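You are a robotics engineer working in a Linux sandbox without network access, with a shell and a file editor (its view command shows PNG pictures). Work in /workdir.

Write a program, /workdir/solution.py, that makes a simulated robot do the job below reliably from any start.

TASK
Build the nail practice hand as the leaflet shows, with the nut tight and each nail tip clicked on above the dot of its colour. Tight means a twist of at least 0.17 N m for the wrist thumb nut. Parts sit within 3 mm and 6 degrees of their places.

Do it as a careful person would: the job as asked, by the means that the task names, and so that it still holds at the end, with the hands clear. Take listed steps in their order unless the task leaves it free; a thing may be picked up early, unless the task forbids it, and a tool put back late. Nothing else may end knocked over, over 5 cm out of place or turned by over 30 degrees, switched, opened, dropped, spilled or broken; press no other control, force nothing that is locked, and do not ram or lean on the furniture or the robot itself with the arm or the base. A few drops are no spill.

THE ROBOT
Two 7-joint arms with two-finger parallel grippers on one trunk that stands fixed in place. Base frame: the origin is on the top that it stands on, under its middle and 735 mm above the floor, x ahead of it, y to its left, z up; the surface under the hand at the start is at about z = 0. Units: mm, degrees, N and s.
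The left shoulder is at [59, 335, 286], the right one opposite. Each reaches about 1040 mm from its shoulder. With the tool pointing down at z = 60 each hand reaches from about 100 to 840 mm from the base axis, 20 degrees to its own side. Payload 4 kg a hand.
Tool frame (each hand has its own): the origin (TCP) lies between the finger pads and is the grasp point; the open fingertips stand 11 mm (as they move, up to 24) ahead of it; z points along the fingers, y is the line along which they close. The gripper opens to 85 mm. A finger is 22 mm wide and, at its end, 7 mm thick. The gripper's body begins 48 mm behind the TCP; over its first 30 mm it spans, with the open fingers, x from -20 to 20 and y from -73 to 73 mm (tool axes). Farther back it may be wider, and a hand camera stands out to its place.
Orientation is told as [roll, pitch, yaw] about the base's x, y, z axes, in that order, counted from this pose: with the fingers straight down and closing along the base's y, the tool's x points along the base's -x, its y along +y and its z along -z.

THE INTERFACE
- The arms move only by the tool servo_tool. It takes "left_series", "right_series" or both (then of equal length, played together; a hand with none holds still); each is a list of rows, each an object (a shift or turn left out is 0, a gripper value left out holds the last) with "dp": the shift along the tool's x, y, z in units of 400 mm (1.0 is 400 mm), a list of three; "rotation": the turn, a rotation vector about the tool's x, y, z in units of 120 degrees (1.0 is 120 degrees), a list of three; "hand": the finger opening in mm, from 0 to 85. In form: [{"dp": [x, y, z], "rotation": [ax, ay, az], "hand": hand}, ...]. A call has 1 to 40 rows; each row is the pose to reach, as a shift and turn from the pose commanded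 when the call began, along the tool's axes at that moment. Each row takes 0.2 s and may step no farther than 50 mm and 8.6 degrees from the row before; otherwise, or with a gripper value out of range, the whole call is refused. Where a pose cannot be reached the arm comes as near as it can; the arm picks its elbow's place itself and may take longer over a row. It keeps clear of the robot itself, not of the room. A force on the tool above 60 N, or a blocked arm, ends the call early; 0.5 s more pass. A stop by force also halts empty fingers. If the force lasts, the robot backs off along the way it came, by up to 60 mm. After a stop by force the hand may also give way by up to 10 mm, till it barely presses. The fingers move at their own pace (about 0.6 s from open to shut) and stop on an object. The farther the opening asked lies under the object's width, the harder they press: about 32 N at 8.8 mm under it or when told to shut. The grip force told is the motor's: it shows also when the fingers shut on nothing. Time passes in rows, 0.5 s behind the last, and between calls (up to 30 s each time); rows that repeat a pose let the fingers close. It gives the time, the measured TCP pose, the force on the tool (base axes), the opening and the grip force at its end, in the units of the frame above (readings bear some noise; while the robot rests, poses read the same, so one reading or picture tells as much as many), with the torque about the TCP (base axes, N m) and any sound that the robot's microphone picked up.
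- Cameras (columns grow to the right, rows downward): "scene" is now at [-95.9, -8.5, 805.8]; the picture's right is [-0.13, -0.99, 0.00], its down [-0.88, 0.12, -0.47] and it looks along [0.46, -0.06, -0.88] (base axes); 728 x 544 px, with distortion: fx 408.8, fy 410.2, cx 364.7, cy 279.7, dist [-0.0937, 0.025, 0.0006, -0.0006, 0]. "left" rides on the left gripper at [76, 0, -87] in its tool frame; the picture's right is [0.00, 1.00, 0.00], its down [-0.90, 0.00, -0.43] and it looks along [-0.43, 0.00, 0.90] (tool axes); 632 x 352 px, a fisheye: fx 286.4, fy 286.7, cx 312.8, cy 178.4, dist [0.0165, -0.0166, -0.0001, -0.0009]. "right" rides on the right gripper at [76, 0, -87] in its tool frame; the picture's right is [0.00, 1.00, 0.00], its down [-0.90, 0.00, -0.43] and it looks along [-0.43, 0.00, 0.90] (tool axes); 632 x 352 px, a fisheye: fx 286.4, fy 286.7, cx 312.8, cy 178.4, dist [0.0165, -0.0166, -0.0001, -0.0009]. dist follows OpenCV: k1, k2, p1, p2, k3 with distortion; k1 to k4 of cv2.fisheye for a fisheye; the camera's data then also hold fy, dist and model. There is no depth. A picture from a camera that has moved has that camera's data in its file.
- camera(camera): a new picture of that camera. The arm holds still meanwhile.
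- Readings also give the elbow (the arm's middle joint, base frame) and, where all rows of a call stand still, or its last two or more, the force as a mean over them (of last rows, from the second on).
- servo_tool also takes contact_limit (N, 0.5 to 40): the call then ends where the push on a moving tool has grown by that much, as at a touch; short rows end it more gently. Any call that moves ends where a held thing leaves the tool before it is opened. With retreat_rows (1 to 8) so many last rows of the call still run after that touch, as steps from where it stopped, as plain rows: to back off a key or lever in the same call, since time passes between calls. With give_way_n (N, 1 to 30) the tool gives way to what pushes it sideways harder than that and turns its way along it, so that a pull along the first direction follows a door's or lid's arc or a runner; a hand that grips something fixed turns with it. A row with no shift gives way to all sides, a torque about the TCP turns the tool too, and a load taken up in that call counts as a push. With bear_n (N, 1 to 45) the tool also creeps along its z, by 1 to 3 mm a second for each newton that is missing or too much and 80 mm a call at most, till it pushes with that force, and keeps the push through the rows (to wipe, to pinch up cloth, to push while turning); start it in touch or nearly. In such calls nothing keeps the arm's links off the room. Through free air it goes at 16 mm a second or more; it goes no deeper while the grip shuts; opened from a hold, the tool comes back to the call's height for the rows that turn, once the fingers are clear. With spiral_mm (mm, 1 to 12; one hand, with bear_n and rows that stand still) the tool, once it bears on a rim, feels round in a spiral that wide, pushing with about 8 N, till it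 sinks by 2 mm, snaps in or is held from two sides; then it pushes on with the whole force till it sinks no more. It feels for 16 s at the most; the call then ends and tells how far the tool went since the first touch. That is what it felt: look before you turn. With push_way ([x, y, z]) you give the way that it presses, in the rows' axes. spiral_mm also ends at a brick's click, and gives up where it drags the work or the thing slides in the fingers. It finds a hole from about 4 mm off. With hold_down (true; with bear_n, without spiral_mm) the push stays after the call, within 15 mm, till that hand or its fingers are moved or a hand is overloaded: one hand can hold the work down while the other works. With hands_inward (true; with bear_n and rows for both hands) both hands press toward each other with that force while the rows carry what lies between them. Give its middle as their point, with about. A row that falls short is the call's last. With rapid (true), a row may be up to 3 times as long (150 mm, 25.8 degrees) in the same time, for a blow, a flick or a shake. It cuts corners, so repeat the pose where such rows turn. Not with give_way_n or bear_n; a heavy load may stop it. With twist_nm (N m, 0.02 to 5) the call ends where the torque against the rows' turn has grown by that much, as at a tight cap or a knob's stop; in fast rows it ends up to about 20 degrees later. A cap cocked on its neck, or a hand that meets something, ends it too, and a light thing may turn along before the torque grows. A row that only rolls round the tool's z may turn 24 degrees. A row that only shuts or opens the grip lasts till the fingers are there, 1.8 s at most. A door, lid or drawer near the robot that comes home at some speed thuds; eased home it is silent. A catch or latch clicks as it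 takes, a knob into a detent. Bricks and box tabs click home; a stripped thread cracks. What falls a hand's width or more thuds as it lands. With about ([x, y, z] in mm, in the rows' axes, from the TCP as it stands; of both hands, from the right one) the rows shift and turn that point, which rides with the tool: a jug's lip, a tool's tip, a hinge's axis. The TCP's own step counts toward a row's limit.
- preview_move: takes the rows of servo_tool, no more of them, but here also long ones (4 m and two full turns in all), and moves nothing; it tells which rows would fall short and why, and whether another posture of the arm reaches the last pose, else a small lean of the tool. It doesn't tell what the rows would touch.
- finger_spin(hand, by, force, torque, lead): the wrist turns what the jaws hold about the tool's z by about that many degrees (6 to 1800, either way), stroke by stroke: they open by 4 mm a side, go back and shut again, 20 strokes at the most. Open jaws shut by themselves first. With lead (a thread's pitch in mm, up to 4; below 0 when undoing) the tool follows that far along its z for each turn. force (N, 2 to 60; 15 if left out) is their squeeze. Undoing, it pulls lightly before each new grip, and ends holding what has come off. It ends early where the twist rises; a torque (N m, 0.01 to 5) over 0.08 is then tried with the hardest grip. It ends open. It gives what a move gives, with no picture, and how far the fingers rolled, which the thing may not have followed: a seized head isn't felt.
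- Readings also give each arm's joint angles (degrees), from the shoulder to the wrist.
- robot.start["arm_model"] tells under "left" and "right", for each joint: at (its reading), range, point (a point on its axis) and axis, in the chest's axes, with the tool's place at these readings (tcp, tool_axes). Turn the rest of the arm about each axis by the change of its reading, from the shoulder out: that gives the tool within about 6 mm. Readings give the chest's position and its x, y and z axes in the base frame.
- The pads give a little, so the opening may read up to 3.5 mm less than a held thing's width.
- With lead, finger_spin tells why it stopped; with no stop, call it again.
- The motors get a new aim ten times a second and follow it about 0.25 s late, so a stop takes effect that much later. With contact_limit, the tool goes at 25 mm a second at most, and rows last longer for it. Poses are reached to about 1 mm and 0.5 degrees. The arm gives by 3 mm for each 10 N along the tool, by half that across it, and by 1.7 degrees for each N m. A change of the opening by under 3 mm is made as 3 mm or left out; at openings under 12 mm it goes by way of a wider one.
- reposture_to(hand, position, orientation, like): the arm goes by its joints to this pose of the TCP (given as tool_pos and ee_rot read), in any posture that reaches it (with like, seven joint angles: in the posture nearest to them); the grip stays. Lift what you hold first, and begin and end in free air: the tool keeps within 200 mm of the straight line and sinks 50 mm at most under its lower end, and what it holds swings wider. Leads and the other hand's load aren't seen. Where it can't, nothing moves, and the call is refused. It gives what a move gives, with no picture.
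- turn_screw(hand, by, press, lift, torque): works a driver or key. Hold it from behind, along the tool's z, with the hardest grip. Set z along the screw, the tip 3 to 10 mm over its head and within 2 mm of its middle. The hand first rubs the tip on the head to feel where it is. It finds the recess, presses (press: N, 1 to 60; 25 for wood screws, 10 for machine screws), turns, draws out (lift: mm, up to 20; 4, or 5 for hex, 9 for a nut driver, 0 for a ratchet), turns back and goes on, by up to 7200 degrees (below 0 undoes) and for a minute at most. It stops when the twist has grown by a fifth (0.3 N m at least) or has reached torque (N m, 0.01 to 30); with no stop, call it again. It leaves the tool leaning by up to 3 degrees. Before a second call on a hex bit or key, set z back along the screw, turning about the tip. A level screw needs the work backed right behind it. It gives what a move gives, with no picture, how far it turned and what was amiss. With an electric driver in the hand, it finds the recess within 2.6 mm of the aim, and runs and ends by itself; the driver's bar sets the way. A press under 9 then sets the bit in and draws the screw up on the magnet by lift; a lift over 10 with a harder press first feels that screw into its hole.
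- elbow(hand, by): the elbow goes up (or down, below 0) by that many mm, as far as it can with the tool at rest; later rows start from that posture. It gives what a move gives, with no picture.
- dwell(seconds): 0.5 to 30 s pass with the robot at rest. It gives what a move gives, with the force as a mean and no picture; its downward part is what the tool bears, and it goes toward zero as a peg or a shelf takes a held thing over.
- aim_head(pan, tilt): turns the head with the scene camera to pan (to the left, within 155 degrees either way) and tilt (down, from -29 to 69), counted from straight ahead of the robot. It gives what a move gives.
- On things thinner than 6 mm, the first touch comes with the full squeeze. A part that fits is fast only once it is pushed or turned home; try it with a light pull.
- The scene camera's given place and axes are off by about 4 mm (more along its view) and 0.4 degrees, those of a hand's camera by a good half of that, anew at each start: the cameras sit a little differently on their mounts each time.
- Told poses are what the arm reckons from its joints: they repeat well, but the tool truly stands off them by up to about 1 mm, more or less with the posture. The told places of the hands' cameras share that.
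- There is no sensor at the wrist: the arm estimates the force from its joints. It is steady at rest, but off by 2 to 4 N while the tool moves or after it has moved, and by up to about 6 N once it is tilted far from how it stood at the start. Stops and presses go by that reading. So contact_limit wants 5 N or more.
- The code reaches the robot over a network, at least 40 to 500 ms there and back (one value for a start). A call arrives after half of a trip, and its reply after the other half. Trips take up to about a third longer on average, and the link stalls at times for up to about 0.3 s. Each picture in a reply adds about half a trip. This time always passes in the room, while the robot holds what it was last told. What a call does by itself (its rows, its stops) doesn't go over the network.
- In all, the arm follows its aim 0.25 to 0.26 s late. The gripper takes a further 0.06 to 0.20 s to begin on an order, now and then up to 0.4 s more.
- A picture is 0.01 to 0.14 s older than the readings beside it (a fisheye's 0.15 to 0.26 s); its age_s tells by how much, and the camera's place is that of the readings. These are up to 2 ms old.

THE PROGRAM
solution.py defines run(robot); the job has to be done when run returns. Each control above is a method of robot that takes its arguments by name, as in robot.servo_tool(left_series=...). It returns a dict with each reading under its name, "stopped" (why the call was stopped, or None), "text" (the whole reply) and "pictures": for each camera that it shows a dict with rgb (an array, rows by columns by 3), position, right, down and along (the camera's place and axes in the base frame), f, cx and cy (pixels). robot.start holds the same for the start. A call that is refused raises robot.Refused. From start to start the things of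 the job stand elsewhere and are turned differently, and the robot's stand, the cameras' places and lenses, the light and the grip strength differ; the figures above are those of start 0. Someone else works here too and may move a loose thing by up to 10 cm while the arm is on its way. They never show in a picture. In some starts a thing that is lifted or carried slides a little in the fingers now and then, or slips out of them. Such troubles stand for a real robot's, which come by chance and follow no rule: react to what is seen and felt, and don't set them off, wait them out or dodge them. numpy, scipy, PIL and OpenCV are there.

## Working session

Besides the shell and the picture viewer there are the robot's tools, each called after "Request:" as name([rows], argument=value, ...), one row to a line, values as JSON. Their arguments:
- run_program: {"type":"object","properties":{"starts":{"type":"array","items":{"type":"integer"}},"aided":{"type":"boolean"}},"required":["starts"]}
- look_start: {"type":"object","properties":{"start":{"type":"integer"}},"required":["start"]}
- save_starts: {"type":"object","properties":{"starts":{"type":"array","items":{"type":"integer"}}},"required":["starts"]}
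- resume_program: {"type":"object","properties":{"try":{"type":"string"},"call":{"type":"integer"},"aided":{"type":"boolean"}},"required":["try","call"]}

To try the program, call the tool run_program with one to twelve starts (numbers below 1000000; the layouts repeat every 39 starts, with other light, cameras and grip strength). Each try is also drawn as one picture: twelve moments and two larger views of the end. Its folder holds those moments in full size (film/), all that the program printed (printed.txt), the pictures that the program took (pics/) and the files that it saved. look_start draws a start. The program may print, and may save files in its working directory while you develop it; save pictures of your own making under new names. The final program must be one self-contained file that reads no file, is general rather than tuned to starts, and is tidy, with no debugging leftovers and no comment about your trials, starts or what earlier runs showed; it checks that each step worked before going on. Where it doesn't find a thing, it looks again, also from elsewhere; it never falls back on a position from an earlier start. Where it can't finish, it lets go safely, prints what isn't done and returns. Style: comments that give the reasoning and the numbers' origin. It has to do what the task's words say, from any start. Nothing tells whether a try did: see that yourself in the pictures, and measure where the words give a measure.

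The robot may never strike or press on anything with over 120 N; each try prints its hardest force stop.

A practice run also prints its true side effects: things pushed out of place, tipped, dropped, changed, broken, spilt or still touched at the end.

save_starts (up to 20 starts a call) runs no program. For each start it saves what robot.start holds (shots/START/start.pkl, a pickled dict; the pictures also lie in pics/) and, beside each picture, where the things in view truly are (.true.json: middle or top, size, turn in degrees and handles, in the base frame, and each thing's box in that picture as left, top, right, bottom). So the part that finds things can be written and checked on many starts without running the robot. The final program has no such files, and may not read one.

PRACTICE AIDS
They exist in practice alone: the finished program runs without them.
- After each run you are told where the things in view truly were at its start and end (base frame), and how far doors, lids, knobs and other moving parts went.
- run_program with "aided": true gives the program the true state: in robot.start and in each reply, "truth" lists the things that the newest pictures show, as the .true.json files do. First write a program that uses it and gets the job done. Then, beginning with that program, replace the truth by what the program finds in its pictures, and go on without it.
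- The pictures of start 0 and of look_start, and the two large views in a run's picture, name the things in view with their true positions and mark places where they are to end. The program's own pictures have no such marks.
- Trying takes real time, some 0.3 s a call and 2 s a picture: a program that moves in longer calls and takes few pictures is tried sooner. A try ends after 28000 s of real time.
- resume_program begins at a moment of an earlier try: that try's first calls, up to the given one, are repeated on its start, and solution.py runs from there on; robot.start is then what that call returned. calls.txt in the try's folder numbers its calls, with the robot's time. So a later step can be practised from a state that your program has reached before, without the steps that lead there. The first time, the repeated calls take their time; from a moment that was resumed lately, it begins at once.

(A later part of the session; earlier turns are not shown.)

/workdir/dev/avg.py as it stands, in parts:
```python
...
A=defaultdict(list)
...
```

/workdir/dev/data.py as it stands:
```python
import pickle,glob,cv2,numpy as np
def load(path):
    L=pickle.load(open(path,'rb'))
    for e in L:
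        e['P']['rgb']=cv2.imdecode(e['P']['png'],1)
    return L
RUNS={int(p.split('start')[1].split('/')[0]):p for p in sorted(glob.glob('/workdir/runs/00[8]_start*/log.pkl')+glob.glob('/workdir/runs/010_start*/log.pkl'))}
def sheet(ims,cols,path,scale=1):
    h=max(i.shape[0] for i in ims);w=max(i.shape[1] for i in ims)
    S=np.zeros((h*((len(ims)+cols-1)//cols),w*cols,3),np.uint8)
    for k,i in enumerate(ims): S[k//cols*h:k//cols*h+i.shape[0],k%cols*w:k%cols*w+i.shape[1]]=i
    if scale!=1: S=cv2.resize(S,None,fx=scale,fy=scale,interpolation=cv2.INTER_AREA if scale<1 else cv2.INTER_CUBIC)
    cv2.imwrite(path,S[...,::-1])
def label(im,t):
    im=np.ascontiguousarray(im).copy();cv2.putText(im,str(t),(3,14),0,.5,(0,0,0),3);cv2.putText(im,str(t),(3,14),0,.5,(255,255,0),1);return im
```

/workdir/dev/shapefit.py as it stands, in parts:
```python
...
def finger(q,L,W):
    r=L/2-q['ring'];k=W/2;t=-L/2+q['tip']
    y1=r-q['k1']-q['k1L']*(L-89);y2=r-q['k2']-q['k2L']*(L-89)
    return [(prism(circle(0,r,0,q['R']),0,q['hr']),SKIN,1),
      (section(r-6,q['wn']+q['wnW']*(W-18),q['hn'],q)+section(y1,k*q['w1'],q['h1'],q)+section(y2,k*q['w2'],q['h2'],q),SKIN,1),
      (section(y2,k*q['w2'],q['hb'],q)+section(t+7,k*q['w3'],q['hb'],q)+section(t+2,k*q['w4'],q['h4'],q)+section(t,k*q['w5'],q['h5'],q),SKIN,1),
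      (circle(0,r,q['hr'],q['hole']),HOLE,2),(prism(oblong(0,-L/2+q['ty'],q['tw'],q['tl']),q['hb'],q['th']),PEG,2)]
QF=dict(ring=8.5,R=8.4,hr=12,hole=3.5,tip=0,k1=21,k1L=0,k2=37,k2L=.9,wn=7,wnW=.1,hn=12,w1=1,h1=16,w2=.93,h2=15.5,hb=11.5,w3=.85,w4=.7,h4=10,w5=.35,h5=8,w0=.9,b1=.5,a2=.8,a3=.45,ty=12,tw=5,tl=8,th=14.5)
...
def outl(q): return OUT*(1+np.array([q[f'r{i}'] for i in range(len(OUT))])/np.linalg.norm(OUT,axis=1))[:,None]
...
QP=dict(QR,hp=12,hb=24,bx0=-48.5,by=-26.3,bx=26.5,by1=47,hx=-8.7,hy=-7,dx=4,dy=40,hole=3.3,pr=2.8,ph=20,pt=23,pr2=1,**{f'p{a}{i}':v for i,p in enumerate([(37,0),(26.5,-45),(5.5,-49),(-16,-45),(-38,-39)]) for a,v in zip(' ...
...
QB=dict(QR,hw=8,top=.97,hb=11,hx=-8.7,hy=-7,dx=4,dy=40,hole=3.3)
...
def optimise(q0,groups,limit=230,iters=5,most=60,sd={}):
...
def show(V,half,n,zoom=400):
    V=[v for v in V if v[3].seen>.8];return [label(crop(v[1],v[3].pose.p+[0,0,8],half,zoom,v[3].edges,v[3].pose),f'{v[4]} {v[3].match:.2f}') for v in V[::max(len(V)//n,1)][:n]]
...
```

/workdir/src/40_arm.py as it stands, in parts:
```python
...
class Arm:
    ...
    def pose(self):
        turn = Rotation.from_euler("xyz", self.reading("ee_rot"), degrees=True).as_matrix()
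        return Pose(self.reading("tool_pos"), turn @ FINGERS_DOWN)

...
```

```bash
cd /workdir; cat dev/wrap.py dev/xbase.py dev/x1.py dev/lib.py
```

```text
# ---- dev wrapper: records every call ----
import pickle as _pk, time as _tm, traceback as _tb
KIND={'palm piece':'palm','hand back piece':'back','wrist thumb nut':'nut','practice thumb':'thumb','practice finger':'finger','practice long finger':'long finger','practice little finger':'little finger',**{c+' nail tip':c+' tip' for c in('red','pink','purple','teal','white')}}
def tpose(t): return flat(t['centre'][0],t['centre'][1],t['foot_top_z'][0],t['yaw'])
class _Rec:
    def __init__(s,robot):
        s.r=robot;s.start=robot.start;s.Refused=robot.Refused;s.log=[];s.truth=robot.start.get('truth');s.keep('start',{},robot.start)
    def keep(s,name,kw,r):
        r=dict(r)
        if r.get('pictures'): r['pictures']={c:{**{k:v for k,v in P.items() if k!='rgb'},'png':cv2.imencode('.png',P['rgb'])[1]} for c,P in r['pictures'].items()}
        if r.get('truth'): s.truth=r['truth']
        s.log.append((name,kw,r))
    def __getattr__(s,name):
        def f(**kw):
            try: r=getattr(s.r,name)(**kw)
            except s.Refused as e:
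                s.log.append((name,kw,{'refused':str(e)}));print('REFUSED',name,e);raise
            s.keep(name,kw,r)
            extra=[l for l in r['text'].split('\n') if not l.startswith(('t:','left_','right_','chest','head pan','truth','left joints allow','right joints allow'))]
            if extra and name!='camera': print(f'  [{len(s.log)-1}]',name,' / '.join(extra)[:400])
            return r
        return f
_run=run
def run(robot):
    global REC
    REC=rec=_Rec(robot);t0=_tm.time();np.set_printoptions(precision=1,suppress=True,linewidth=160)
    try: _run(rec)
    except Exception: print(_tb.format_exc())
    finally:
        print('calls',len(rec.log),'real',round(_tm.time()-t0),'cpu',round(_tm.process_time()),'t',[r['t'] for _,_,r in rec.log if 't' in r][-1]);_pk.dump(rec.log,open('log.pkl','wb'))
def show(p): return f'{p.p.round(1)} yaw {p.yaw:.1f} tilt {p.tilt:.1f}'
def tru(kind,near):
    c=[t for t in REC.truth if KIND.get(t['name'],t['name'])==kind]
    if not c: return None
    t=min(c,key=lambda t:np.linalg.norm(np.array(t['centre'])-near));return t['centre'],t['yaw'],t['tilt'],t['foot_top_z']
def two_views(cell,arm,hover,points,opening=None):
    heading=toward(heading_and_lean(hover)[0])
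    over=points.mean(0)+heading*max(((points-points.mean(0))@heading).max()-18,0)
    pictures=[]
    for share in (1.0,0.5):
        above=hover.shifted(share*(over-hover.out(CAMERA_ON_TOOL))*(1,1,0))
        if np.isfinite(arm.discomfort(above,opening or arm.opening)):
            cell.go(arm,above,opening);pictures.append(cell.photo(arm));break
    cell.go(arm,hover,opening)
    return pictures+[cell.photo(arm)]
def setup(robot):
    cell=Cell(robot)
    for arm in cell.arms: arm.park()
    r=robot.camera(camera='scene');T=r['truth']+robot.start['truth']
    first=lambda n:[tpose(t) for t in T if t['name']==n][0]
    cell.leaflet=first('practice hand leaflet');cell.rest=first('practice hand rest')
    cell.trays=find_trays(Picture(r['pictures']['scene']),cell.rest)
    for t in T:
        if t['name'] in KIND and all(np.linalg.norm(p.pose.p-tpose(t).p)>3 for p in cell.loose): cell.loose.append(Part(KIND[t['name']],tpose(t)))
    cell.mark_bounds()
    return cell
def show(p): return f'{p.p.round(1)} yaw {p.yaw:.1f} tilt {p.tilt:.1f}'
def tru(kind,near):
    c=[t for t in REC.truth if KIND.get(t['name'],t['name'])==kind]
    if not c: return None
    t=min(c,key=lambda t:np.linalg.norm(np.array(t['centre'])-near));return t['centre'],t['yaw'],t['tilt'],t['foot_top_z']
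def two_views(cell,arm,hover,points,opening=None):
    heading=toward(heading_and_lean(hover)[0])
    over=points.mean(0)+heading*max(((points-points.mean(0))@heading).max()-18,0)
    pictures=[]
    for share in (1.0,0.5):
        above=hover.shifted(share*(over-hover.out(CAMERA_ON_TOOL))*(1,1,0))
        if np.isfinite(arm.discomfort(above,opening or arm.opening)):
            cell.go(arm,above,opening);pictures.append(cell.photo(arm));break
    cell.go(arm,hover,opening)
    return pictures+[cell.photo(arm)]
def pick(cell,part,hold):
    arm,grip=hold.arm,hold.grip
    if not arm.calibrated: cell.calibrate(arm)
    opening=jaw_room(cell,part,part.pose*hold.tool,grip,(14,10,6))
    pictures=two_views(cell,arm,(part.pose*hold.tool).raised(40),part.pose.out(points_of(part.kind)),opening)
    found=cell.measure(pictures,part.kind,part.pose,level_spread(4,height=1.0),but=part)
    print('pick',part.kind,arm.side,heading_and_lean(part.pose*hold.tool),show(found.pose),f'match {found.match:.2f} scatter {found.scatter:.2f}',tru(part.kind,part.pose.p))
    part.pose=found.pose
    tool=part.pose*hold.tool
    arm.line(tool.raised(14))
    print(arm.line(tool,rest=1,contact_limit=8),'off',tool.step_to(arm.pose))
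    arm.follow([arm.aim]*3,opening=max(grip.width-15,0),pressing=True)
    print('grip',arm.opening,arm.reading('gripper_force'),arm.reading('contact_force'))
    found=cell.measure([cell.photo(arm)],part.kind,part.pose,level_spread(2,height=0.05,turn=4),reach=3,but=part)
    print(' moved by grip',part.pose.step_to(found.pose),f'{found.match:.2f} {found.seen:.2f}')
    part.pose=arm.pose.inverse()*found.pose
    cell.loose.remove(part);arm.held=part
    print(arm.line(arm.aim.raised(40),rest=1))
    in_hand(cell,arm,[cell.photo(arm)])
def in_hand(cell,arm,pictures):
    part=arm.held;guess=arm.pose*part.pose
    found=fit(pictures,SHAPES[part.kind],guess,[2,1,0.3,1,3,1],reach=3,axes=turn_z(arm.pose.yaw))
    d=guess.step_to(found.pose);A=turn_z(arm.pose.yaw)
    print(' in hand',d[:3]@A,d[3:]@A,f'{found.match:.2f} {found.seen:.2f}',arm.opening,show(found.pose),tru(part.kind,guess.p))
def mount(cell,part,hold,seat,base,focus,clear):
    arm=hold.arm
    target=cell.rest*seat
    hover=(target.raised(STUD_TOP+8-target.p[2]))*part.pose.inverse()
    pictures=[]
    pics=two_views(cell,arm,hover,target.out(focus))
    in_hand(cell,arm,pics[-1:])
    for p in pics: p.blinds.append((p.blinds[0][0]*part.pose,SHAPES[part.kind]))
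    found=cell.check_rest(pics);rest=found.pose
    print(' rest',show(rest),f'{found.match:.2f} {found.seen:.2f}',tru('practice hand rest',rest.p))
    target=rest*seat
    if base:
        f=cell.measure(pics,base.kind,rest*base.pose,level_spread(1.5,height=.5,turn=1.5),reach=2.5,but=base)
        print(' base',base.kind,(rest*base.pose).step_to(f.pose),f'{f.match:.2f} {f.seen:.2f}')
        target=f.pose*(base.pose.inverse()*seat)
    tool=target*part.pose.inverse()
    arm.line(tool.raised(clear+3),rest=1)
    cell.photo(arm)
    print(' above: off',tool.raised(clear+3).step_to(arm.pose),arm.reading('contact_force'))
    st=arm.line(tool.raised(-2),contact_limit=8,step=10)
    print(' down:',st,tool.step_to(arm.pose),arm.reading('contact_force'),arm.reading('ft_torque'))
    cell.photo(arm);print('  ',tru(part.kind,target.p))
    if arm.pose.p[2]-tool.p[2]>2 or 'tip' in part.kind:
        arm.follow([arm.aim]*3,bear_n=30 if 'tip' in part.kind else 10,spiral_mm=3,push_way=list(arm.aim.R.T@-UP))
        print(' spiral:',tool.step_to(arm.pose),arm.reading('contact_force'))
        cell.photo(arm);print('  ',tru(part.kind,target.p))
    if part.kind=='nut':
        for k in range(3):
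            r=arm.command('finger_spin',by=1800,force=20,torque=0.25,lead=1.0)
            cell.photo(arm);print('  ',arm.pose.p,tru(part.kind,target.p))
            if 'twist' in r['text']: break
    arm.follow([arm.aim]*3,opening=min(hold.grip.width+7,85),pressing=True)
    arm.held=None;part.pose=seat;cell.built.append(part)
    arm.line(arm.aim.raised(45),rest=1);cell.photo(arm)
    print(' left at',tru(part.kind,target.p),'wanted',show(target))
def run(robot):
    cell=Cell(robot)
    for arm in cell.arms: arm.park()
    r=robot.camera(camera='scene');T=r['truth']+robot.start['truth']
    first=lambda n:[tpose(t) for t in T if t['name']==n][0]
    cell.leaflet=first('practice hand leaflet');cell.rest=first('practice hand rest')
    cell.trays=find_trays(Picture(r['pictures']['scene']),cell.rest)
    for t in T:
        if t['name'] in KIND and all(np.linalg.norm(p.pose.p-tpose(t).p)>3 for p in cell.loose): cell.loose.append(Part(KIND[t['name']],tpose(t)))
    cell.mark_bounds()
    def do(kind,seat,base,focus,clear):
        part=[p for p in cell.loose if p.kind==kind][0]
        holds=holds_at(cell,part,cell.rest*seat,[h for h in holds_at(cell,part,part.pose) if h.grip.mounts and (kind!='nut' or abs(heading_and_lean(h.tool)[1])<1)])
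        if not holds: print('NO HOLD',kind);return None
        pick(cell,part,holds[0]);mount(cell,part,holds[0],seat,base,np.array(focus,float).reshape(-1,3),clear);return part
    palm=do('palm',PALM_ON_REST,None,np.c_[PIN_HOLES,[0,0]],STUD_TOP-REST_TOP)
    fingers={}
    for k in (4,1,0,3,2):
        kind,peg,direction,dot=DIGITS[k]
        fingers[k]=do(kind,PALM_ON_REST*flat(*peg,LEDGE,direction)*flat(*-ring_of(kind)),palm,[ring_of(kind),tenon_of(kind)],PEG_TOP-LEDGE+1)
    back=do('back',PALM_ON_REST.raised(BLOCK_TOP),None,np.c_[PIN_HOLES,[0,0]],STUD_TOP-REST_TOP-BLOCK_TOP)
    do('nut',PALM_ON_REST*flat(*PIN_HOLES[1],STUD_TOP-REST_TOP-2),None,[0,0,0],3)
    for k,c in enumerate(('red','white','pink','purple','teal')):
        f=fingers[k]
        if f: do(c+' tip',f.pose*flat(0,tenon_of(f.kind)[1]-SOCKET,NAIL_BED),f,[0,0,0],5)
    for arm in cell.arms: arm.park()
import sys,glob;sys.path.insert(0,'/workdir/dev')
for _f in sorted(glob.glob('/workdir/src/[0-8]*.py')): exec(compile(open(_f).read(),_f,'exec'))
from data import *
import pickle,os
def tpose(t): return flat(t['centre'][0],t['centre'][1],t['foot_top_z'][0],t['yaw'])
def toolpose(e):
    s=e['cam'];r=e['read'];return Pose(r[s+'_tool_pos'],Rotation.from_euler('xyz',r[s+'_ee_rot'],degrees=True).as_matrix()@FINGERS_DOWN)
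MOUNT=pickle.load(open('/workdir/tmp/mount.pkl','rb')) if os.path.exists('/workdir/tmp/mount.pkl') else {}
def pic(e,s=None):
    b=[] if e['cam']=='scene' else [(toolpose(e),jaw_solids(e['read'][e['cam']+'_opening']))]
    return Picture(e['P'],MOUNT.get((s,e['cam']),np.zeros(6)),b)
def crop(p,centre,half,zoom,edges=(),pose=None,pts=()):
    c=p.pixels(np.asarray(centre,float));h=half/p.scale_at(np.asarray(centre,float));z=zoom/(2*h)
    M=np.array([[z,0,zoom/2-z*c[0]],[0,z,zoom/2-z*c[1]]]);im=cv2.warpAffine(p.rgb,M,(zoom,zoom),flags=cv2.INTER_CUBIC).clip(0,255).astype(np.uint8)
    def dot(uv,col):
        for q in (uv*z+M[:,2]).reshape(-1,2): cv2.circle(im,tuple(int(v) for v in q*16),16,col,-1,cv2.LINE_AA,4)
    for e in edges:
        if e.picture is p:
            dot(p.pixels(pose.out(e.points)),(0,0,255));dot(e.found[e.weights>.3],(0,200,0))
    for q in pts: dot(p.pixels(q),(255,0,255))
    return im
def loadlog(run):
    L=pickle.load(open(glob.glob(f'/workdir/runs/{run}*/log.pkl')[0],'rb'))
    for n,k,r in L:
        for P in (r.get('pictures') or {}).values(): P['rgb']=cv2.imdecode(P['png'],1)
    return L
def logpics(L,mounts=None):
    out=[];read=L[0][2]
    for i,(n,k,r) in enumerate(L):
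        if 'left_tool_pos' in r: read=r
        if n=='camera' and 'pictures' in r:
            cam=k['camera'];e={'cam':cam,'read':read,'P':r['pictures'][cam]}
            b=[] if cam=='scene' else [(toolpose(e),jaw_solids(read[cam+'_opening']))]
            out.append((i,cam,Picture(e['P'],(mounts or {}).get(cam,np.zeros(6)),b),r.get('truth'),read))
    return out
```

```bash
cd /workdir; cat dev/shapefit.py dev/avg.py dev/sf2.py dev/sf3.py dev/sf4.py; cat dev/data.py; ls runs
```

```text
from avg import *
np.set_printoptions(precision=2,suppress=True,linewidth=170)
SKIN=(1.07,-.43,-.43);HOLE=(-.3,-.1,0);PEG=(-.4,0,.7);DARK=(-.1,-.3,-.1)
NT={'red':(.6,-.3,-.3),'pink':(.8,-.7,-.1),'purple':(.2,-.7,.5),'teal':(-.7,.4,.3),'white':(.2,.2,.1)}
def section(y,w,h,q): return [(s*w*a,y,h*b) for s in(1,-1) for a,b in((q['w0'],0),(1,q['b1']),(q['a2'],.85),(q['a3'],1))]
def finger(q,L,W):
    r=L/2-q['ring'];k=W/2;t=-L/2+q['tip']
    y1=r-q['k1']-q['k1L']*(L-89);y2=r-q['k2']-q['k2L']*(L-89)
    return [(prism(circle(0,r,0,q['R']),0,q['hr']),SKIN,1),
      (section(r-6,q['wn']+q['wnW']*(W-18),q['hn'],q)+section(y1,k*q['w1'],q['h1'],q)+section(y2,k*q['w2'],q['h2'],q),SKIN,1),
      (section(y2,k*q['w2'],q['hb'],q)+section(t+7,k*q['w3'],q['hb'],q)+section(t+2,k*q['w4'],q['h4'],q)+section(t,k*q['w5'],q['h5'],q),SKIN,1),
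      (circle(0,r,q['hr'],q['hole']),HOLE,2),(prism(oblong(0,-L/2+q['ty'],q['tw'],q['tl']),q['hb'],q['th']),PEG,2)]
QF=dict(ring=8.5,R=8.4,hr=12,hole=3.5,tip=0,k1=21,k1L=0,k2=37,k2L=.9,wn=7,wnW=.1,hn=12,w1=1,h1=16,w2=.93,h2=15.5,hb=11.5,w3=.85,w4=.7,h4=10,w5=.35,h5=8,w0=.9,b1=.5,a2=.8,a3=.45,ty=12,tw=5,tl=8,th=14.5)
YS=[12,11.3,9.5,6,1,-4,-8,-10.5,-12]
def nail(q,c):
    o=np.array([(s*q[f'w{i}'],y*q['len']/24) for i,y in enumerate(YS) for s in(1,-1)])
    P=[np.c_[o*(q['s0'],q['s0']),0*o[:,0]]]
    for j,z in enumerate((q['z1'],q['z2'],8)): P.append(np.c_[o*((1,1),(.8,.88),(q['sx'],q['sy']))[j]+(0,(0,q['o2'],q['o3'])[j]),z+(q['sl'] if j<2 else 0)*o[:,1]/12])
    return [(np.vstack(P),NT[c],1)]
QN=dict(len=24,s0=1,z1=4,z2=6.5,sx=.3,sy=.5,o2=0,o3=1,sl=0,**{f'w{i}':w for i,w in enumerate((2,3.8,5.3,6.5,7,6.6,5.2,3.6,1.2))})
OUT=np.array([(-14,59),(-22,58),(-30,51),(-34,42),(-39,29),(-46,0),(-48.5,-25),(-48.5,-41),(-45,-47),(-40,-50),(-20,-56),(7,-59),(30,-54.5),(36,-48),(43,-28),(49.5,-2),(48,9),(40,27),(30,43),(22,53),(10,59)],float)
def outl(q): return OUT*(1+np.array([q[f'r{i}'] for i in range(len(OUT))])/np.linalg.norm(OUT,axis=1))[:,None]
def palm(q):
    o=outl(q);blk=np.vstack([o[[19,20,0,1,2,3,4,5]],[(q['bx0'],q['by']),(q['bx'],q['by']),(q['bx'],q['by1'])]])
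    return [(prism(o,0,q['hp']),SKIN,1),(prism(blk,0,q['hb']),SKIN,1)]+[(circle(q['hx']+dx,q['hy']+dy,q['hb'],q['hole']),HOLE,2) for dx,dy in((0,0),(q['dx'],q['dy']))]+[(np.vstack([prism(circle(q[f'px{i}'],q[f'py{i}'],0,q['pr'],16),q['hp'],q['ph']),circle(q[f'px{i}'],q[f'py{i}'],q['pt'],q['pr2'],8)]),PEG,1) for i in range(5)]
QR={f'r{i}':0 for i in range(len(OUT))}
QP=dict(QR,hp=12,hb=24,bx0=-48.5,by=-26.3,bx=26.5,by1=47,hx=-8.7,hy=-7,dx=4,dy=40,hole=3.3,pr=2.8,ph=20,pt=23,pr2=1,**{f'p{a}{i}':v for i,p in enumerate([(37,0),(26.5,-45),(5.5,-49),(-16,-45),(-38,-39)]) for a,v in zip('xy',p)})
def back(q):
    o=outl(q);return [(np.vstack([prism(o,0,q['hw']),prism(o*q['top'],q['hb'],q['hb'])]),SKIN,1)]+[(circle(q['hx']+dx,q['hy']+dy,q['hb'],q['hole']),HOLE,2) for dx,dy in((0,0),(q['dx'],q['dy']))]
QB=dict(QR,hw=8,top=.97,hb=11,hx=-8.7,hy=-7,dx=4,dy=40,hole=3.3)
def nut(q): return [(prism(circle(0,0,0,q['R']),0,q['h']),DARK,1),(circle(0,0,q['h'],q['hole']),(-.3,-.3,-.3),2)]
QU=dict(R=12,h=14,hole=3.1)
def optimise(q0,groups,limit=230,iters=5,most=60,sd={}):
    keys=list(q0);x=np.array([q0[k] for k in keys],float);x0=x.copy();V=[]
    s0=np.array([sd.get(k,.15 if abs(q0[k])<=1.01 and k not in QR and k not in('tip','o2','o3','sl','pr2') else 2) for k in keys])
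    for n,mk in groups:
        c=[a for a in A[n] if np.linalg.norm(a[2])<limit and a[2][2]>.6*np.linalg.norm(a[2])]
        V+=[[mk,a[3],a[4],a[4],a[0]] for a in c[::len(c)//most+1]]
    SP=np.array([1,1,.7,.1,.1,1.])
    for it in range(iters):
        q=dict(zip(keys,x));H=np.diag(s0**-2.);g=(x-x0)/s0**2;rr=[];cache={};used=0
        for v in V:
            mk,p,T,cur,s=v
            if mk not in cache:
                raw=mk(q);cache[mk]=([np.array(r[0],float) for r in raw],[Solid(*r) for r in raw],[[np.array(r[0],float) for r in mk(dict(q,**{k:q[k]+.01}))] for k in keys])
            raw,S,pert=cache[mk]
            f=fit([p],S,T,SP,reach=2.5);v[3]=f
            if f.match<(.3 if it<2 else .5) or f.seen<.7 or np.linalg.norm(f.pose.p-T.p)>3: continue
            e=f.edges[0];eye=f.pose.into(p.camera.p);D=np.zeros((len(keys),len(e.points),3));used+=1
            for k in set(e.pieces):
                m=e.pieces==k;R=raw[k];rays=R-eye;ax=rays.mean(0)/np.linalg.norm(rays.mean(0));u=np.cross(ax,[1,.1,0]);u/=np.linalg.norm(u)
                a=cv2.convexHull(np.float32(1000*(rays@np.stack([u,np.cross(ax,u)],1))/(rays@ax)[:,None]),returnPoints=False)[:,0];b=np.roll(a,-1)
                d=R[b]-R[a];t=np.clip(np.einsum('nkc,kc->nk',e.points[m][:,None]-R[a],d)/((d*d).sum(1)+1e-9),0,1)
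                j=np.linalg.norm(R[a]+t[...,None]*d-e.points[m][:,None],axis=2).argmin(1);t=t[np.arange(len(j)),j][:,None]
                dP=np.array([pp[k]-R for pp in pert]);D[:,m]=dP[:,a[j]]*(1-t)+dP[:,b[j]]*t
            r=e.misses(f.pose);G=np.stack([(e.misses(f.pose.shifted(.01*f.pose.R[:,i]))-r)/.01 for i in range(3)],1)
            J=np.einsum('knc,nc->nk',D,G)/.01;Jp=np.stack([(e.misses(f.pose.nudged(.01*d))-r)/.01 for d in np.eye(6)],1)
            w=e.weights/(1+(r/.7)**2)**2;st=T.step_to(f.pose)
            Hp=(Jp.T*w)@Jp+np.diag(SP**-2);gp=(Jp.T*w)@r+st/SP**2;C=(J.T*w)@Jp
            H=H+(J.T*w)@J-C@np.linalg.solve(Hp,C.T);g=g+(J.T*w)@r-C@np.linalg.solve(Hp,gp);rr.append(np.median(np.abs(r)))
        x=x-np.linalg.solve(H,g);print(it,used,len(V),'median miss',np.median(rr).round(3),'match',np.median([v[3].match for v in V]).round(2))
    print({k:round(float(a),2) for k,a in zip(keys,x)});print('sd>.15',{k:round(float(a),2) for k,a in zip(keys,np.sqrt(np.diag(np.linalg.inv(H)))) if a>.15})
    return dict(zip(keys,x)),V
def show(V,half,n,zoom=400):
    V=[v for v in V if v[3].seen>.8];return [label(crop(v[1],v[3].pose.p+[0,0,8],half,zoom,v[3].edges,v[3].pose),f'{v[4]} {v[3].match:.2f}') for v in V[::max(len(V)//n,1)][:n]]
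if __name__=='__main__':
    ims=[]
    q,V=optimise(QF,[('practice thumb',lambda q:finger(q,71,22)),('practice little finger',lambda q:finger(q,75,18)),('practice finger',lambda q:finger(q,89,18)),('practice long finger',lambda q:finger(q,103,18))],most=25);ims+=show(V,50,4)
    q,V=optimise(QP,[('palm piece',palm)],280);ims+=show(V,75,4);print(outl(q).round(1).tolist())
    q,V=optimise(QB,[('hand back piece',back)],280);ims+=show(V,75,2);print(outl(q).round(1).tolist())
    q,V=optimise(QU,[('wrist thumb nut',nut)],280);ims+=show(V,25,2)
    q,V=optimise(QN,[(c+' nail tip',(lambda q,c=c:nail(q,c))) for c in('red','pink','purple','teal')],200,iters=7);ims+=show(V,18,4)
    sheet(ims,4,'../tmp/a.png')
from lib import *
# averaged rectified views of each kind, for reading off the shapes
from collections import defaultdict
A=defaultdict(list)
for s,path in RUNS.items():
    for e in load(path):
        if e['cam']=='scene': continue
        p=None
        for t in e['truth']:
            n=t['name']
            if not any(k in n for k in('piece','nail tip','finger','thumb')) or 'tray' in n: continue
            p=p or pic(e,s);T=tpose(t);v=T.into(p.camera.p)
            if np.linalg.norm(v)<260: A[n].append((s,e['tag'],v,p,T))
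def views(n,half,sel,k,zoom=300):
    out=[]
    for s,tag,v,p,T in sorted(A[n],key=lambda a:sel(a[2])):
        if p.shows(T.out(circle(0,0,8,half*.6,8))).all(): out.append(label(crop(p,T.p+[0,0,8],half,zoom),f'{s} {v.round()}'))
        if len(out)==k: break
    return out
top=lambda v:np.linalg.norm(v)+3*np.hypot(v[0],v[1])
side=lambda v:np.linalg.norm(v)-1.2*abs(v[0])+abs(v[1])
if __name__=='__main__':
    ims=views('practice thumb',40,top,2,400)+views('practice thumb',40,side,2,400)+views('practice little finger',42,top,2,400)+views('practice little finger',42,side,2,400)+views('practice finger',48,top,2,400)+views('practice finger',48,side,2,400)+views('palm piece',70,top,2,400)+views('hand back piece',70,top,1,400)+views('hand back piece',70,side,1,400)
    sheet(ims,4,'../tmp/a.png')
    ims=[]
    for c in('red','white','teal'): ims+=views(c+' nail tip',18,top,5,200)+views(c+' nail tip',18,side,3,200)
    ims+=views('wrist thumb nut',22,top,5,200)+views('wrist thumb nut',22,side,3,200)
    sheet(ims,8,'../tmp/b.png')
from shapefit import *
QF.update({'ring': 8.5, 'R': 9.1, 'hr': 10, 'hole': 3.29, 'tip': -0.1, 'k1': 23.66, 'k1L': 0.09, 'k2': 37.49, 'k2L': 0.86, 'wn': 7.37, 'wnW': 0.1, 'hn': 11.01, 'w1': 1., 'h1': 16.04, 'w2': 0.96, 'h2': 16., 'hb': 9.5, 'w3': 0.85, 'w4': 0.68, 'h4': 8.5, 'w5': 0.4, 'h5': 6.08, 'w0': 0.88, 'b1': 0.56, 'a2': 0.72, 'a3': 0.32, 'ty': 12.49, 'tw': 5.12, 'tl': 8.07, 'th': 12.09,'W0':22,'W1':16,'W2':18,'W3':18,'L0':71,'L1':75,'L2':89,'L3':103})
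G=[(n,(lambda q,i=i:finger(q,q[f'L{i}'],q[f'W{i}']))) for i,n in enumerate(['practice thumb','practice little finger','practice finger','practice long finger'])]
q,V=optimise(QF,G,most=40,iters=6,sd={'w1':.001,'tip':.001,'L0':.3,'L1':.3,'L2':.3,'L3':.3})
sheet(show(V,50,8),4,'../tmp/a.png')
QN.update({'len': 24.1, 's0': 0.99, 'z1': 4.97, 'z2': 6.75, 'o2': 0.27, 'w0': 1.47, 'w1': 3.35, 'w2': 5.17, 'w3': 6.53, 'w4': 7.01, 'w5': 6.46, 'w6': 5.22, 'w7': 3.79, 'w8': 1.63})
for c in NT:
    S=[Solid(*r) for r in nail(QN,c)];out=[]
    for s,tag,v,p,T in A[c+' nail tip']:
        if np.linalg.norm(v)>215 or v[2]<.8*np.linalg.norm(v): continue
        sc=[]
        for flip in(0,180):
            f=fit([p],S,T*flat(0,0,0,flip),[2,2,1,.1,.1,5],reach=3)
            if f.seen<.9: break
            e=f.edges[0];m=e.misses(f.pose);m-=np.median(m);sc.append(np.sqrt(np.sum(e.weights*np.minimum(m**2,.5))/max(e.weights.sum(),1)))
        else: out.append((sc[1]/max(sc[0],1e-3),s,round(np.linalg.norm(v)),round(np.degrees(np.arccos(v[2]/np.linalg.norm(v)))),round(sc[0],2),round(f.match,2)))
    out.sort();print(c,len(out),'ratio median',np.median([o[0] for o in out]).round(2),[tuple(round(float(x),2) for x in o) for o in out[:6]])
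from shapefit import *
import shapefit
QN.update({'len': 24.1, 's0': 0.99, 'z1': 4.97, 'z2': 6.75, 'o2': 0.27, 'w0': 1.47, 'w1': 3.35, 'w2': 5.17, 'w3': 6.53, 'w4': 7.01, 'w5': 6.46, 'w6': 5.22, 'w7': 3.79, 'w8': 1.63})
for c in NT: NT[c]=OWN
q,V=optimise(QN,[(c+' nail tip',(lambda q,c=c:nail(q,c))) for c in('red','pink','purple','teal')],180,iters=4)
ims=[]
for c in NT:
    S=[Solid(*r) for r in nail(q,c)];out=[];o2=[]
    for s,tag,v,p,T in A[c+' nail tip']:
        if np.linalg.norm(v)>215 or v[2]<.8*np.linalg.norm(v): continue
        F=[fit([p],S,T*flat(0,0,0,flip),[2,2,1,.1,.1,5],reach=3) for flip in (0,180)];f=F[0]
        if f.seen<.9: continue
        out.append((F[1].scatter/f.scatter,s,round(np.linalg.norm(v)),round(np.degrees(np.arccos(v[2]/np.linalg.norm(v)))),f.scatter,f.match))
        o2.append((out[-1][0],label(crop(p,f.pose.p+[0,0,4],17,260,f.edges,f.pose),f'{s} {v.round()} {f.match:.2f}')))
    out.sort();print(c,len(out),'ratio median',np.median([o[0] for o in out]).round(2),[tuple(round(float(x),2) for x in o) for o in out[:5]])
    o2.sort(key=lambda o:o[0])
    if c in('pink','teal','white'): ims+=[o[1] for o in o2[:6]]
sheet(ims,6,'../tmp/a.png')
L=load(RUNS[7]);sheet([L[0]['P']['rgb']]+[e['P']['rgb'] for e in L if 'teal' in e['tag']],2,'../tmp/b.png')
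from shapefit import *
from restv import RV,DOTS
A['rest']=[(s,'',T.into(p.camera.p),p,T) for s,p,T in RV]
def rest(q):
    return [(circle(*d,14,5),OWN,2) for d in DOTS]+[(prism(circle(q['gx'],q['gy'],0,q['r']),14,q['gz']-3),(-.4,-.3,-.3),1),(prism(circle(q['sx'],q['sy'],0,q['r']),14,q['mz']),(-.4,-.3,-.3),1),
      (circle(q['gx'],q['gy'],q['gz'],q['tr']),(.3,.2,.1),1),(np.vstack([prism(circle(q['sx'],q['sy'],0,q['r']),q['mz'],59),circle(q['sx'],q['sy'],q['sz'],q['tr'])]),(.3,.2,.1),1)]
q,V=optimise(dict(gx=-20.2,gy=39,sx=-16.2,sy=79,r=2.7,gz=48,mz=47,sz=62,tr=2.2),[('rest',rest)],300,sd={'sz':.01})
sheet([crop(v[1],v[3].pose.out([-18,60,40]),40,400,v[3].edges,v[3].pose) for v in V[::14][:4]],4,'../tmp/a.png')
peg=np.array([(39.24,.05),(27.19,-45.18),(5.95,-49.25),(-16.2,-46.14),(-38.34,-39.08)])
off=(np.array([q['gx'],q['gy']])+[q['sx'],q['sy']])/2-np.array([-8.12+2.07,-6.83+20.12]);print(off)
for d,p,L in zip(DOTS,peg+off,(71,89,103,89,75)): v=d-p;print(p,np.linalg.norm(v)-L,np.degrees(np.arctan2(v[0],-v[1])))
import pickle,glob,cv2,numpy as np
def load(path):
    L=pickle.load(open(path,'rb'))
    for e in L:
        e['P']['rgb']=cv2.imdecode(e['P']['png'],1)
    return L
RUNS={int(p.split('start')[1].split('/')[0]):p for p in sorted(glob.glob('/workdir/runs/00[8]_start*/log.pkl')+glob.glob('/workdir/runs/010_start*/log.pkl'))}
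def sheet(ims,cols,path,scale=1):
    h=max(i.shape[0] for i in ims);w=max(i.shape[1] for i in ims)
    S=np.zeros((h*((len(ims)+cols-1)//cols),w*cols,3),np.uint8)
    for k,i in enumerate(ims): S[k//cols*h:k//cols*h+i.shape[0],k%cols*w:k%cols*w+i.shape[1]]=i
    if scale!=1: S=cv2.resize(S,None,fx=scale,fy=scale,interpolation=cv2.INTER_AREA if scale<1 else cv2.INTER_CUBIC)
    cv2.imwrite(path,S[...,::-1])
def label(im,t):
    im=np.ascontiguousarray(im).copy();cv2.putText(im,str(t),(3,14),0,.5,(0,0,0),3);cv2.putText(im,str(t),(3,14),0,.5,(255,255,0),1);return im
002_start1
004_start1
005_start1
006_start1
007_start0
007_start1
008_start0
008_start1
009_start1
010_start10
010_start11
010_start12
010_start13
010_start2
010_start3
010_start4
010_start5
010_start6
010_start7
010_start8
010_start9
011_start10
011_start5
012_start5
013_start10
014_start10
015_start10
016_start10
```

View /workdir/start0/pics/000_scene.png

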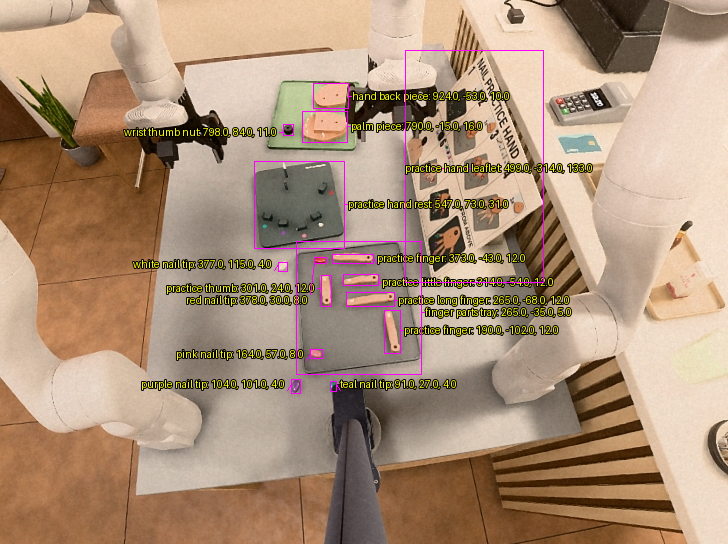

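```bash
cd /workdir/dev; cat > sf5.py <<'EOF'
from shapefit import *
KN={'palm piece','hand back piece','practice thumb','practice little finger','practice finger','practice long finger'}
for n in KN:
    a=np.array([np.degrees(np.arccos(x[2][2]/np.linalg.norm(x[2]))) for x in A[n]]);print(n,len(a),np.percentile(a,[10,50,90]).round())
QF.update({'ring': 8.2, 'R': 9.1, 'hr': 11.5, 'hole': 3.29, 'tip': 0, 'k1': 24.9, 'k1L': 0.1, 'k2': 37.9, 'k2L': 0.85, 'wn': 7.5, 'wnW': 0.1, 'hn': 11.7, 'w1': 1., 'h1': 16.04, 'w2': 0.99, 'h2': 16., 'hb': 11, 'w3': 0.87, 'w4': 0.7, 'h4': 9.5, 'w5': 0.43, 'h5': 7, 'w0': 0.87, 'b1': 0.57, 'a2': 0.7, 'a3': 0.3, 'ty': 12.6, 'tw': 5.12, 'tl': 8.07, 'th': 13,'W0':21.7,'W1':15.4,'W2':17.6,'W3':17.8,'L0':71,'L1':75,'L2':89,'L3':103})
G=[(n,(lambda q,i=i:finger(q,q[f'L{i}'],q[f'W{i}']))) for i,n in enumerate(['practice thumb','practice little finger','practice finger','practice long finger'])]
q,V=optimise(QF,G,most=40,iters=4,sd={'w1':.001,'tip':.001,'L0':.3,'L1':.3,'L2':.3,'L3':.3,'h1':.01,'h2':.01})
print('dz',np.median([v[3].pose.p[2]-v[2].p[2] for v in V if v[3].match>.5]))
ims=show(V,50,4)
q,V=optimise(QP,[('palm piece',palm)],280,sd={'hp':.01,'hb':.01});ims+=show(V,75,4);print(outl(q).round(1).tolist())
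print('dz',np.median([v[3].pose.p[2]-v[2].p[2] for v in V if v[3].match>.5]))
QB.update(hb=12)
q,V=optimise(QB,[('hand back piece',back)],280,sd={'hb':.01});ims+=show(V,75,4);print(outl(q).round(1).tolist())
print('dz',np.median([v[3].pose.p[2]-v[2].p[2] for v in V if v[3].match>.5]))
sheet(ims,4,'../tmp/a.png')
EOF
time python sf5.py; python - <<'EOF'
import json,glob
f=glob.glob('/workdir/shots/0/pics/*scene*.true.json')[0]
for t in json.load(open(f)) if isinstance(json.load(open(f)),list) else json.load(open(f))['things']: print(t)
EOF
```

```text
practice finger 172 [ 4. 42. 58.]
palm piece 36 [ 1. 24. 45.]
practice long finger 100 [15. 34. 57.]
practice thumb 99 [ 3. 37. 57.]
practice little finger 103 [11. 39. 56.]
hand back piece 37 [ 1. 38. 45.]
0 70 114 median miss 0.425 match 0.8
1 71 114 median miss 0.299 match 0.87
2 70 114 median miss 0.275 match 0.88
3 69 114 median miss 0.272 match 0.89
{'ring': 8.12, 'R': 9.22, 'hr': 9.83, 'hole': 3.3, 'tip': -0.0, 'k1': 25.28, 'k1L': 0.11, 'k2': 38.39, 'k2L': 0.83, 'wn': 7.53, 'wnW': 0.1, 'hn': 10.62, 'w1': 1.0, 'h1': 16.04, 'w2': 0.98, 'h2': 16.0, 'hb': 11.45, 'w3': 0.86, 'w4': 0.69, 'h4': 9.08, 'w5': 0.43, 'h5': 6.33, 'w0': 0.87, 'b1': 0.58, 'a2': 0.71, 'a3': 0.28, 'ty': 12.66, 'tw': 5.11, 'tl': 8.08, 'th': 11.95, 'W0': 21.87, 'W1': 15.54, 'W2': 17.76, 'W3': 17.9, 'L0': 71.05, 'L1': 75.02, 'L2': 89.17, 'L3': 103.11}
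sd>.15 {'k1': 0.42, 'k2': 0.28, 'hn': 0.28, 'h4': 0.27, 'h5': 0.32, 'L1': 0.15, 'L2': 0.16, 'L3': 0.16}
dz 0.23088209518014935
0 28 35 median miss 0.558 match 0.72
1 28 35 median miss 0.45 match 0.77
2 28 35 median miss 0.375 match 0.8
3 28 35 median miss 0.362 match 0.83
4 28 35 median miss 0.328 match 0.84
{'r0': 0.13, 'r1': -0.72, 'r2': -0.65, 'r3': -0.22, 'r4': -0.7, 'r5': -0.47, 'r6': -0.6, 'r7': -0.66, 'r8': -0.8, 'r9': -0.14, 'r10': -0.29, 'r11': 0.0, 'r12': -0.25, 'r13': 0.03, 'r14': 0.15, 'r15': 0.03, 'r16': -0.44, 'r17': -1.18, 'r18': -1.0, 'r19': -0.18, 'r20': -0.07, 'hp': 12.0, 'hb': 24.0, 'bx0': -48.75, 'by': -25.77, 'bx': 26.87, 'by1': 46.61, 'hx': -8.34, 'hy': -6.86, 'dx': 4.11, 'dy': 39.84, 'hole': 3.29, 'pr': 2.9, 'ph': 21.93, 'pt': 23.41, 'pr2': 2.3, 'px0': 38.57, 'py0': -0.01, 'px1': 26.61, 'py1': -44.89, 'px2': 5.59, 'py2': -48.9, 'px3': -16.39, 'py3': -45.86, 'px4': -38.32, 'py4': -38.79}
sd>.15 {'r0': 0.18, 'r1': 0.16, 'r2': 0.21, 'r3': 0.22, 'r4': 0.19, 'r5': 0.19, 'r6': 0.27, 'r7': 0.24, 'r8': 0.22, 'r9': 0.2, 'r10': 0.18, 'r11': 0.17, 'r12': 0.2, 'r13': 0.26, 'r14': 0.2, 'r15': 0.2, 'r16': 0.2, 'r17': 0.21, 'r18': 0.28, 'r19': 0.23, 'r20': 0.18, 'bx0': 0.21, 'by': 0.23, 'bx': 0.19, 'by1': 0.34, 'hx': 0.15, 'ph': 0.21, 'pt': 0.34, 'pr2': 0.28, 'px0': 0.17, 'px1': 0.19, 'px2': 0.19, 'px3': 0.18, 'py3': 0.15, 'px4': 0.18, 'py4': 0.17}
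[[-14.0, 59.1], [-21.7, 57.3], [-29.7, 50.4], [-33.9, 41.8], [-38.4, 28.6], [-45.5, 0.0], [-48.0, -24.7], [-48.0, -40.6], [-44.4, -46.4], [-39.9, -49.9], [-19.9, -55.7], [7.0, -59.0], [29.9, -54.3], [36.0, -48.0], [43.1, -28.1], [49.5, -2.0], [47.6, 8.9], [39.0, 26.3], [29.4, 42.2], [21.9, 52.8], [10.0, 58.9]]
dz -0.06438117405943533
0 24 36 median miss 0.793 match 0.67
1 24 36 median miss 0.417 match 0.78
2 24 36 median miss 0.329 match 0.82
3 24 36 median miss 0.307 match 0.83
4 24 36 median miss 0.289 match 0.84
{'r0': -0.37, 'r1': -1.24, 'r2': -0.99, 'r3': -0.7, 'r4': -0.95, 'r5': -0.03, 'r6': -0.34, 'r7': -0.48, 'r8': -0.66, 'r9': -0.6, 'r10': -0.29, 'r11': 0.14, 'r12': 0.0, 'r13': 0.53, 'r14': 0.75, 'r15': 0.63, 'r16': 0.26, 'r17': -0.76, 'r18': -0.69, 'r19': -0.53, 'r20': -0.41, 'hw': 11.57, 'top': 1.0, 'hb': 12.0, 'hx': -7.77, 'hy': -6.77, 'dx': 3.84, 'dy': 39.46, 'hole': 3.26}
sd>.15 {'r0': 0.27, 'r1': 0.29, 'r2': 0.3, 'r3': 0.29, 'r4': 0.24, 'r5': 0.22, 'r6': 0.28, 'r7': 0.31, 'r8': 0.3, 'r9': 0.27, 'r10': 0.24, 'r11': 0.24, 'r12': 0.24, 'r13': 0.3, 'r14': 0.23, 'r15': 0.23, 'r16': 0.25, 'r17': 0.23, 'r18': 0.26, 'r19': 0.28, 'r20': 0.24, 'hw': 0.55, 'hx': 0.18, 'hy': 0.18}
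[[-13.9, 58.6], [-21.6, 56.8], [-29.5, 50.1], [-33.6, 41.5], [-38.2, 28.4], [-46.0, 0.0], [-48.2, -24.8], [-48.1, -40.7], [-44.5, -46.5], [-39.6, -49.5], [-19.9, -55.7], [7.0, -59.1], [30.0, -54.5], [36.3, -48.4], [43.6, -28.4], [50.1, -2.0], [48.3, 9.0], [39.4, 26.6], [29.6, 42.4], [21.8, 52.5], [9.9, 58.6]]
dz -0.38033012594059934
{'name': 'practice hand rest', 'centre': [547.0, 73.0, 31.0], 'size': [196.0, 232.0, 62.0], 'yaw': -86.0, 'tilt': 0, 'foot_top_z': [0.0, 62.0], 'box': [254, 161, 344, 248]}
{'name': 'palm piece', 'centre': [790.0, -15.0, 16.0], 'size': [99.0, 118.0, 24.0], 'yaw': 170.0, 'tilt': 0, 'foot_top_z': [4.0, 28.0], 'box': [302, 111, 347, 142]}
{'name': 'practice thumb', 'centre': [301.0, 24.0, 12.0], 'size': [22.0, 71.0, 16.0], 'yaw': 91.0, 'tilt': 0, 'foot_top_z': [4.0, 20.0], 'box': [321, 275, 331, 306]}
{'name': 'practice finger', 'centre': [373.0, -43.0, 12.0], 'size': [18.0, 89.0, 16.0], 'yaw': 169.0, 'tilt': 0, 'foot_top_z': [4.0, 20.0], 'box': [332, 254, 373, 263]}
{'name': 'practice long finger', 'centre': [265.0, -68.0, 12.0], 'size': [18.0, 103.0, 16.0], 'yaw': -180.0, 'tilt': 0, 'foot_top_z': [4.0, 20.0], 'box': [346, 292, 394, 306]}
{'name': 'practice finger', 'centre': [190.0, -102.0, 12.0], 'size': [18.0, 89.0, 16.0], 'yaw': 92.0, 'tilt': 0, 'foot_top_z': [4.0, 20.0], 'box': [384, 310, 400, 353]}
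{'name': 'practice little finger', 'centre': [314.0, -54.0, 12.0], 'size': [18.0, 75.0, 16.0], 'yaw': 180.0, 'tilt': 0, 'foot_top_z': [4.0, 20.0], 'box': [343, 274, 378, 285]}
{'name': 'hand back piece', 'centre': [924.0, -53.0, 10.0], 'size': [99.0, 118.0, 12.0], 'yaw': 19.0, 'tilt': 0, 'foot_top_z': [4.0, 16.0], 'box': [313, 83, 348, 108]}
{'name': 'red nail tip', 'centre': [378.0, 30.0, 8.0], 'size': [14.0, 24.0, 8.0], 'yaw': 172.0, 'tilt': 0, 'foot_top_z': [4.0, 12.0], 'box': [314, 257, 326, 263]}
{'name': 'white nail tip', 'centre': [377.0, 115.0, 4.0], 'size': [14.0, 24.0, 8.0], 'yaw': -143.0, 'tilt': 0, 'foot_top_z': [0.0, 8.0], 'box': [278, 262, 287, 271]}
{'name': 'pink nail tip', 'centre': [164.0, 57.0, 8.0], 'size': [14.0, 24.0, 8.0], 'yaw': 152.0, 'tilt': 0, 'foot_top_z': [4.0, 12.0], 'box': [310, 349, 322, 358]}
{'name': 'purple nail tip', 'centre': [104.0, 101.0, 4.0], 'size': [14.0, 24.0, 8.0], 'yaw': -108.0, 'tilt': 0, 'foot_top_z': [0.0, 8.0], 'box': [291, 379, 300, 393]}
{'name': 'teal nail tip', 'centre': [91.0, 27.0, 4.0], 'size': [14.0, 24.0, 8.0], 'yaw': -79.0, 'tilt': 0, 'foot_top_z': [0.0, 8.0], 'box': [330, 381, 336, 391]}
{'name': 'wrist thumb nut', 'centre': [798.0, 84.0, 11.0], 'size': [25.0, 25.0, 14.0], 'yaw': -77.0, 'tilt': 0, 'foot_top_z': [4.0, 18.0], 'box': [283, 124, 293, 135]}
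{'name': 'practice hand leaflet', 'centre': [499.0, -314.0, 133.0], 'size': [420.0, 193.0, 265.0], 'yaw': 178.0, 'tilt': 0, 'foot_top_z': [0.0, 265.0], 'box': [405, 50, 543, 282]}
{'name': 'finger parts tray', 'centre': [265.0, -35.0, 5.0], 'size': [280.0, 240.0, 9.0], 'yaw': -180.0, 'tilt': 0, 'foot_top_z': [0.0, 9.0], 'box': [296, 241, 421, 374]}
real	0m20.704s
user	0m20.114s
sys	0m0.620s
```

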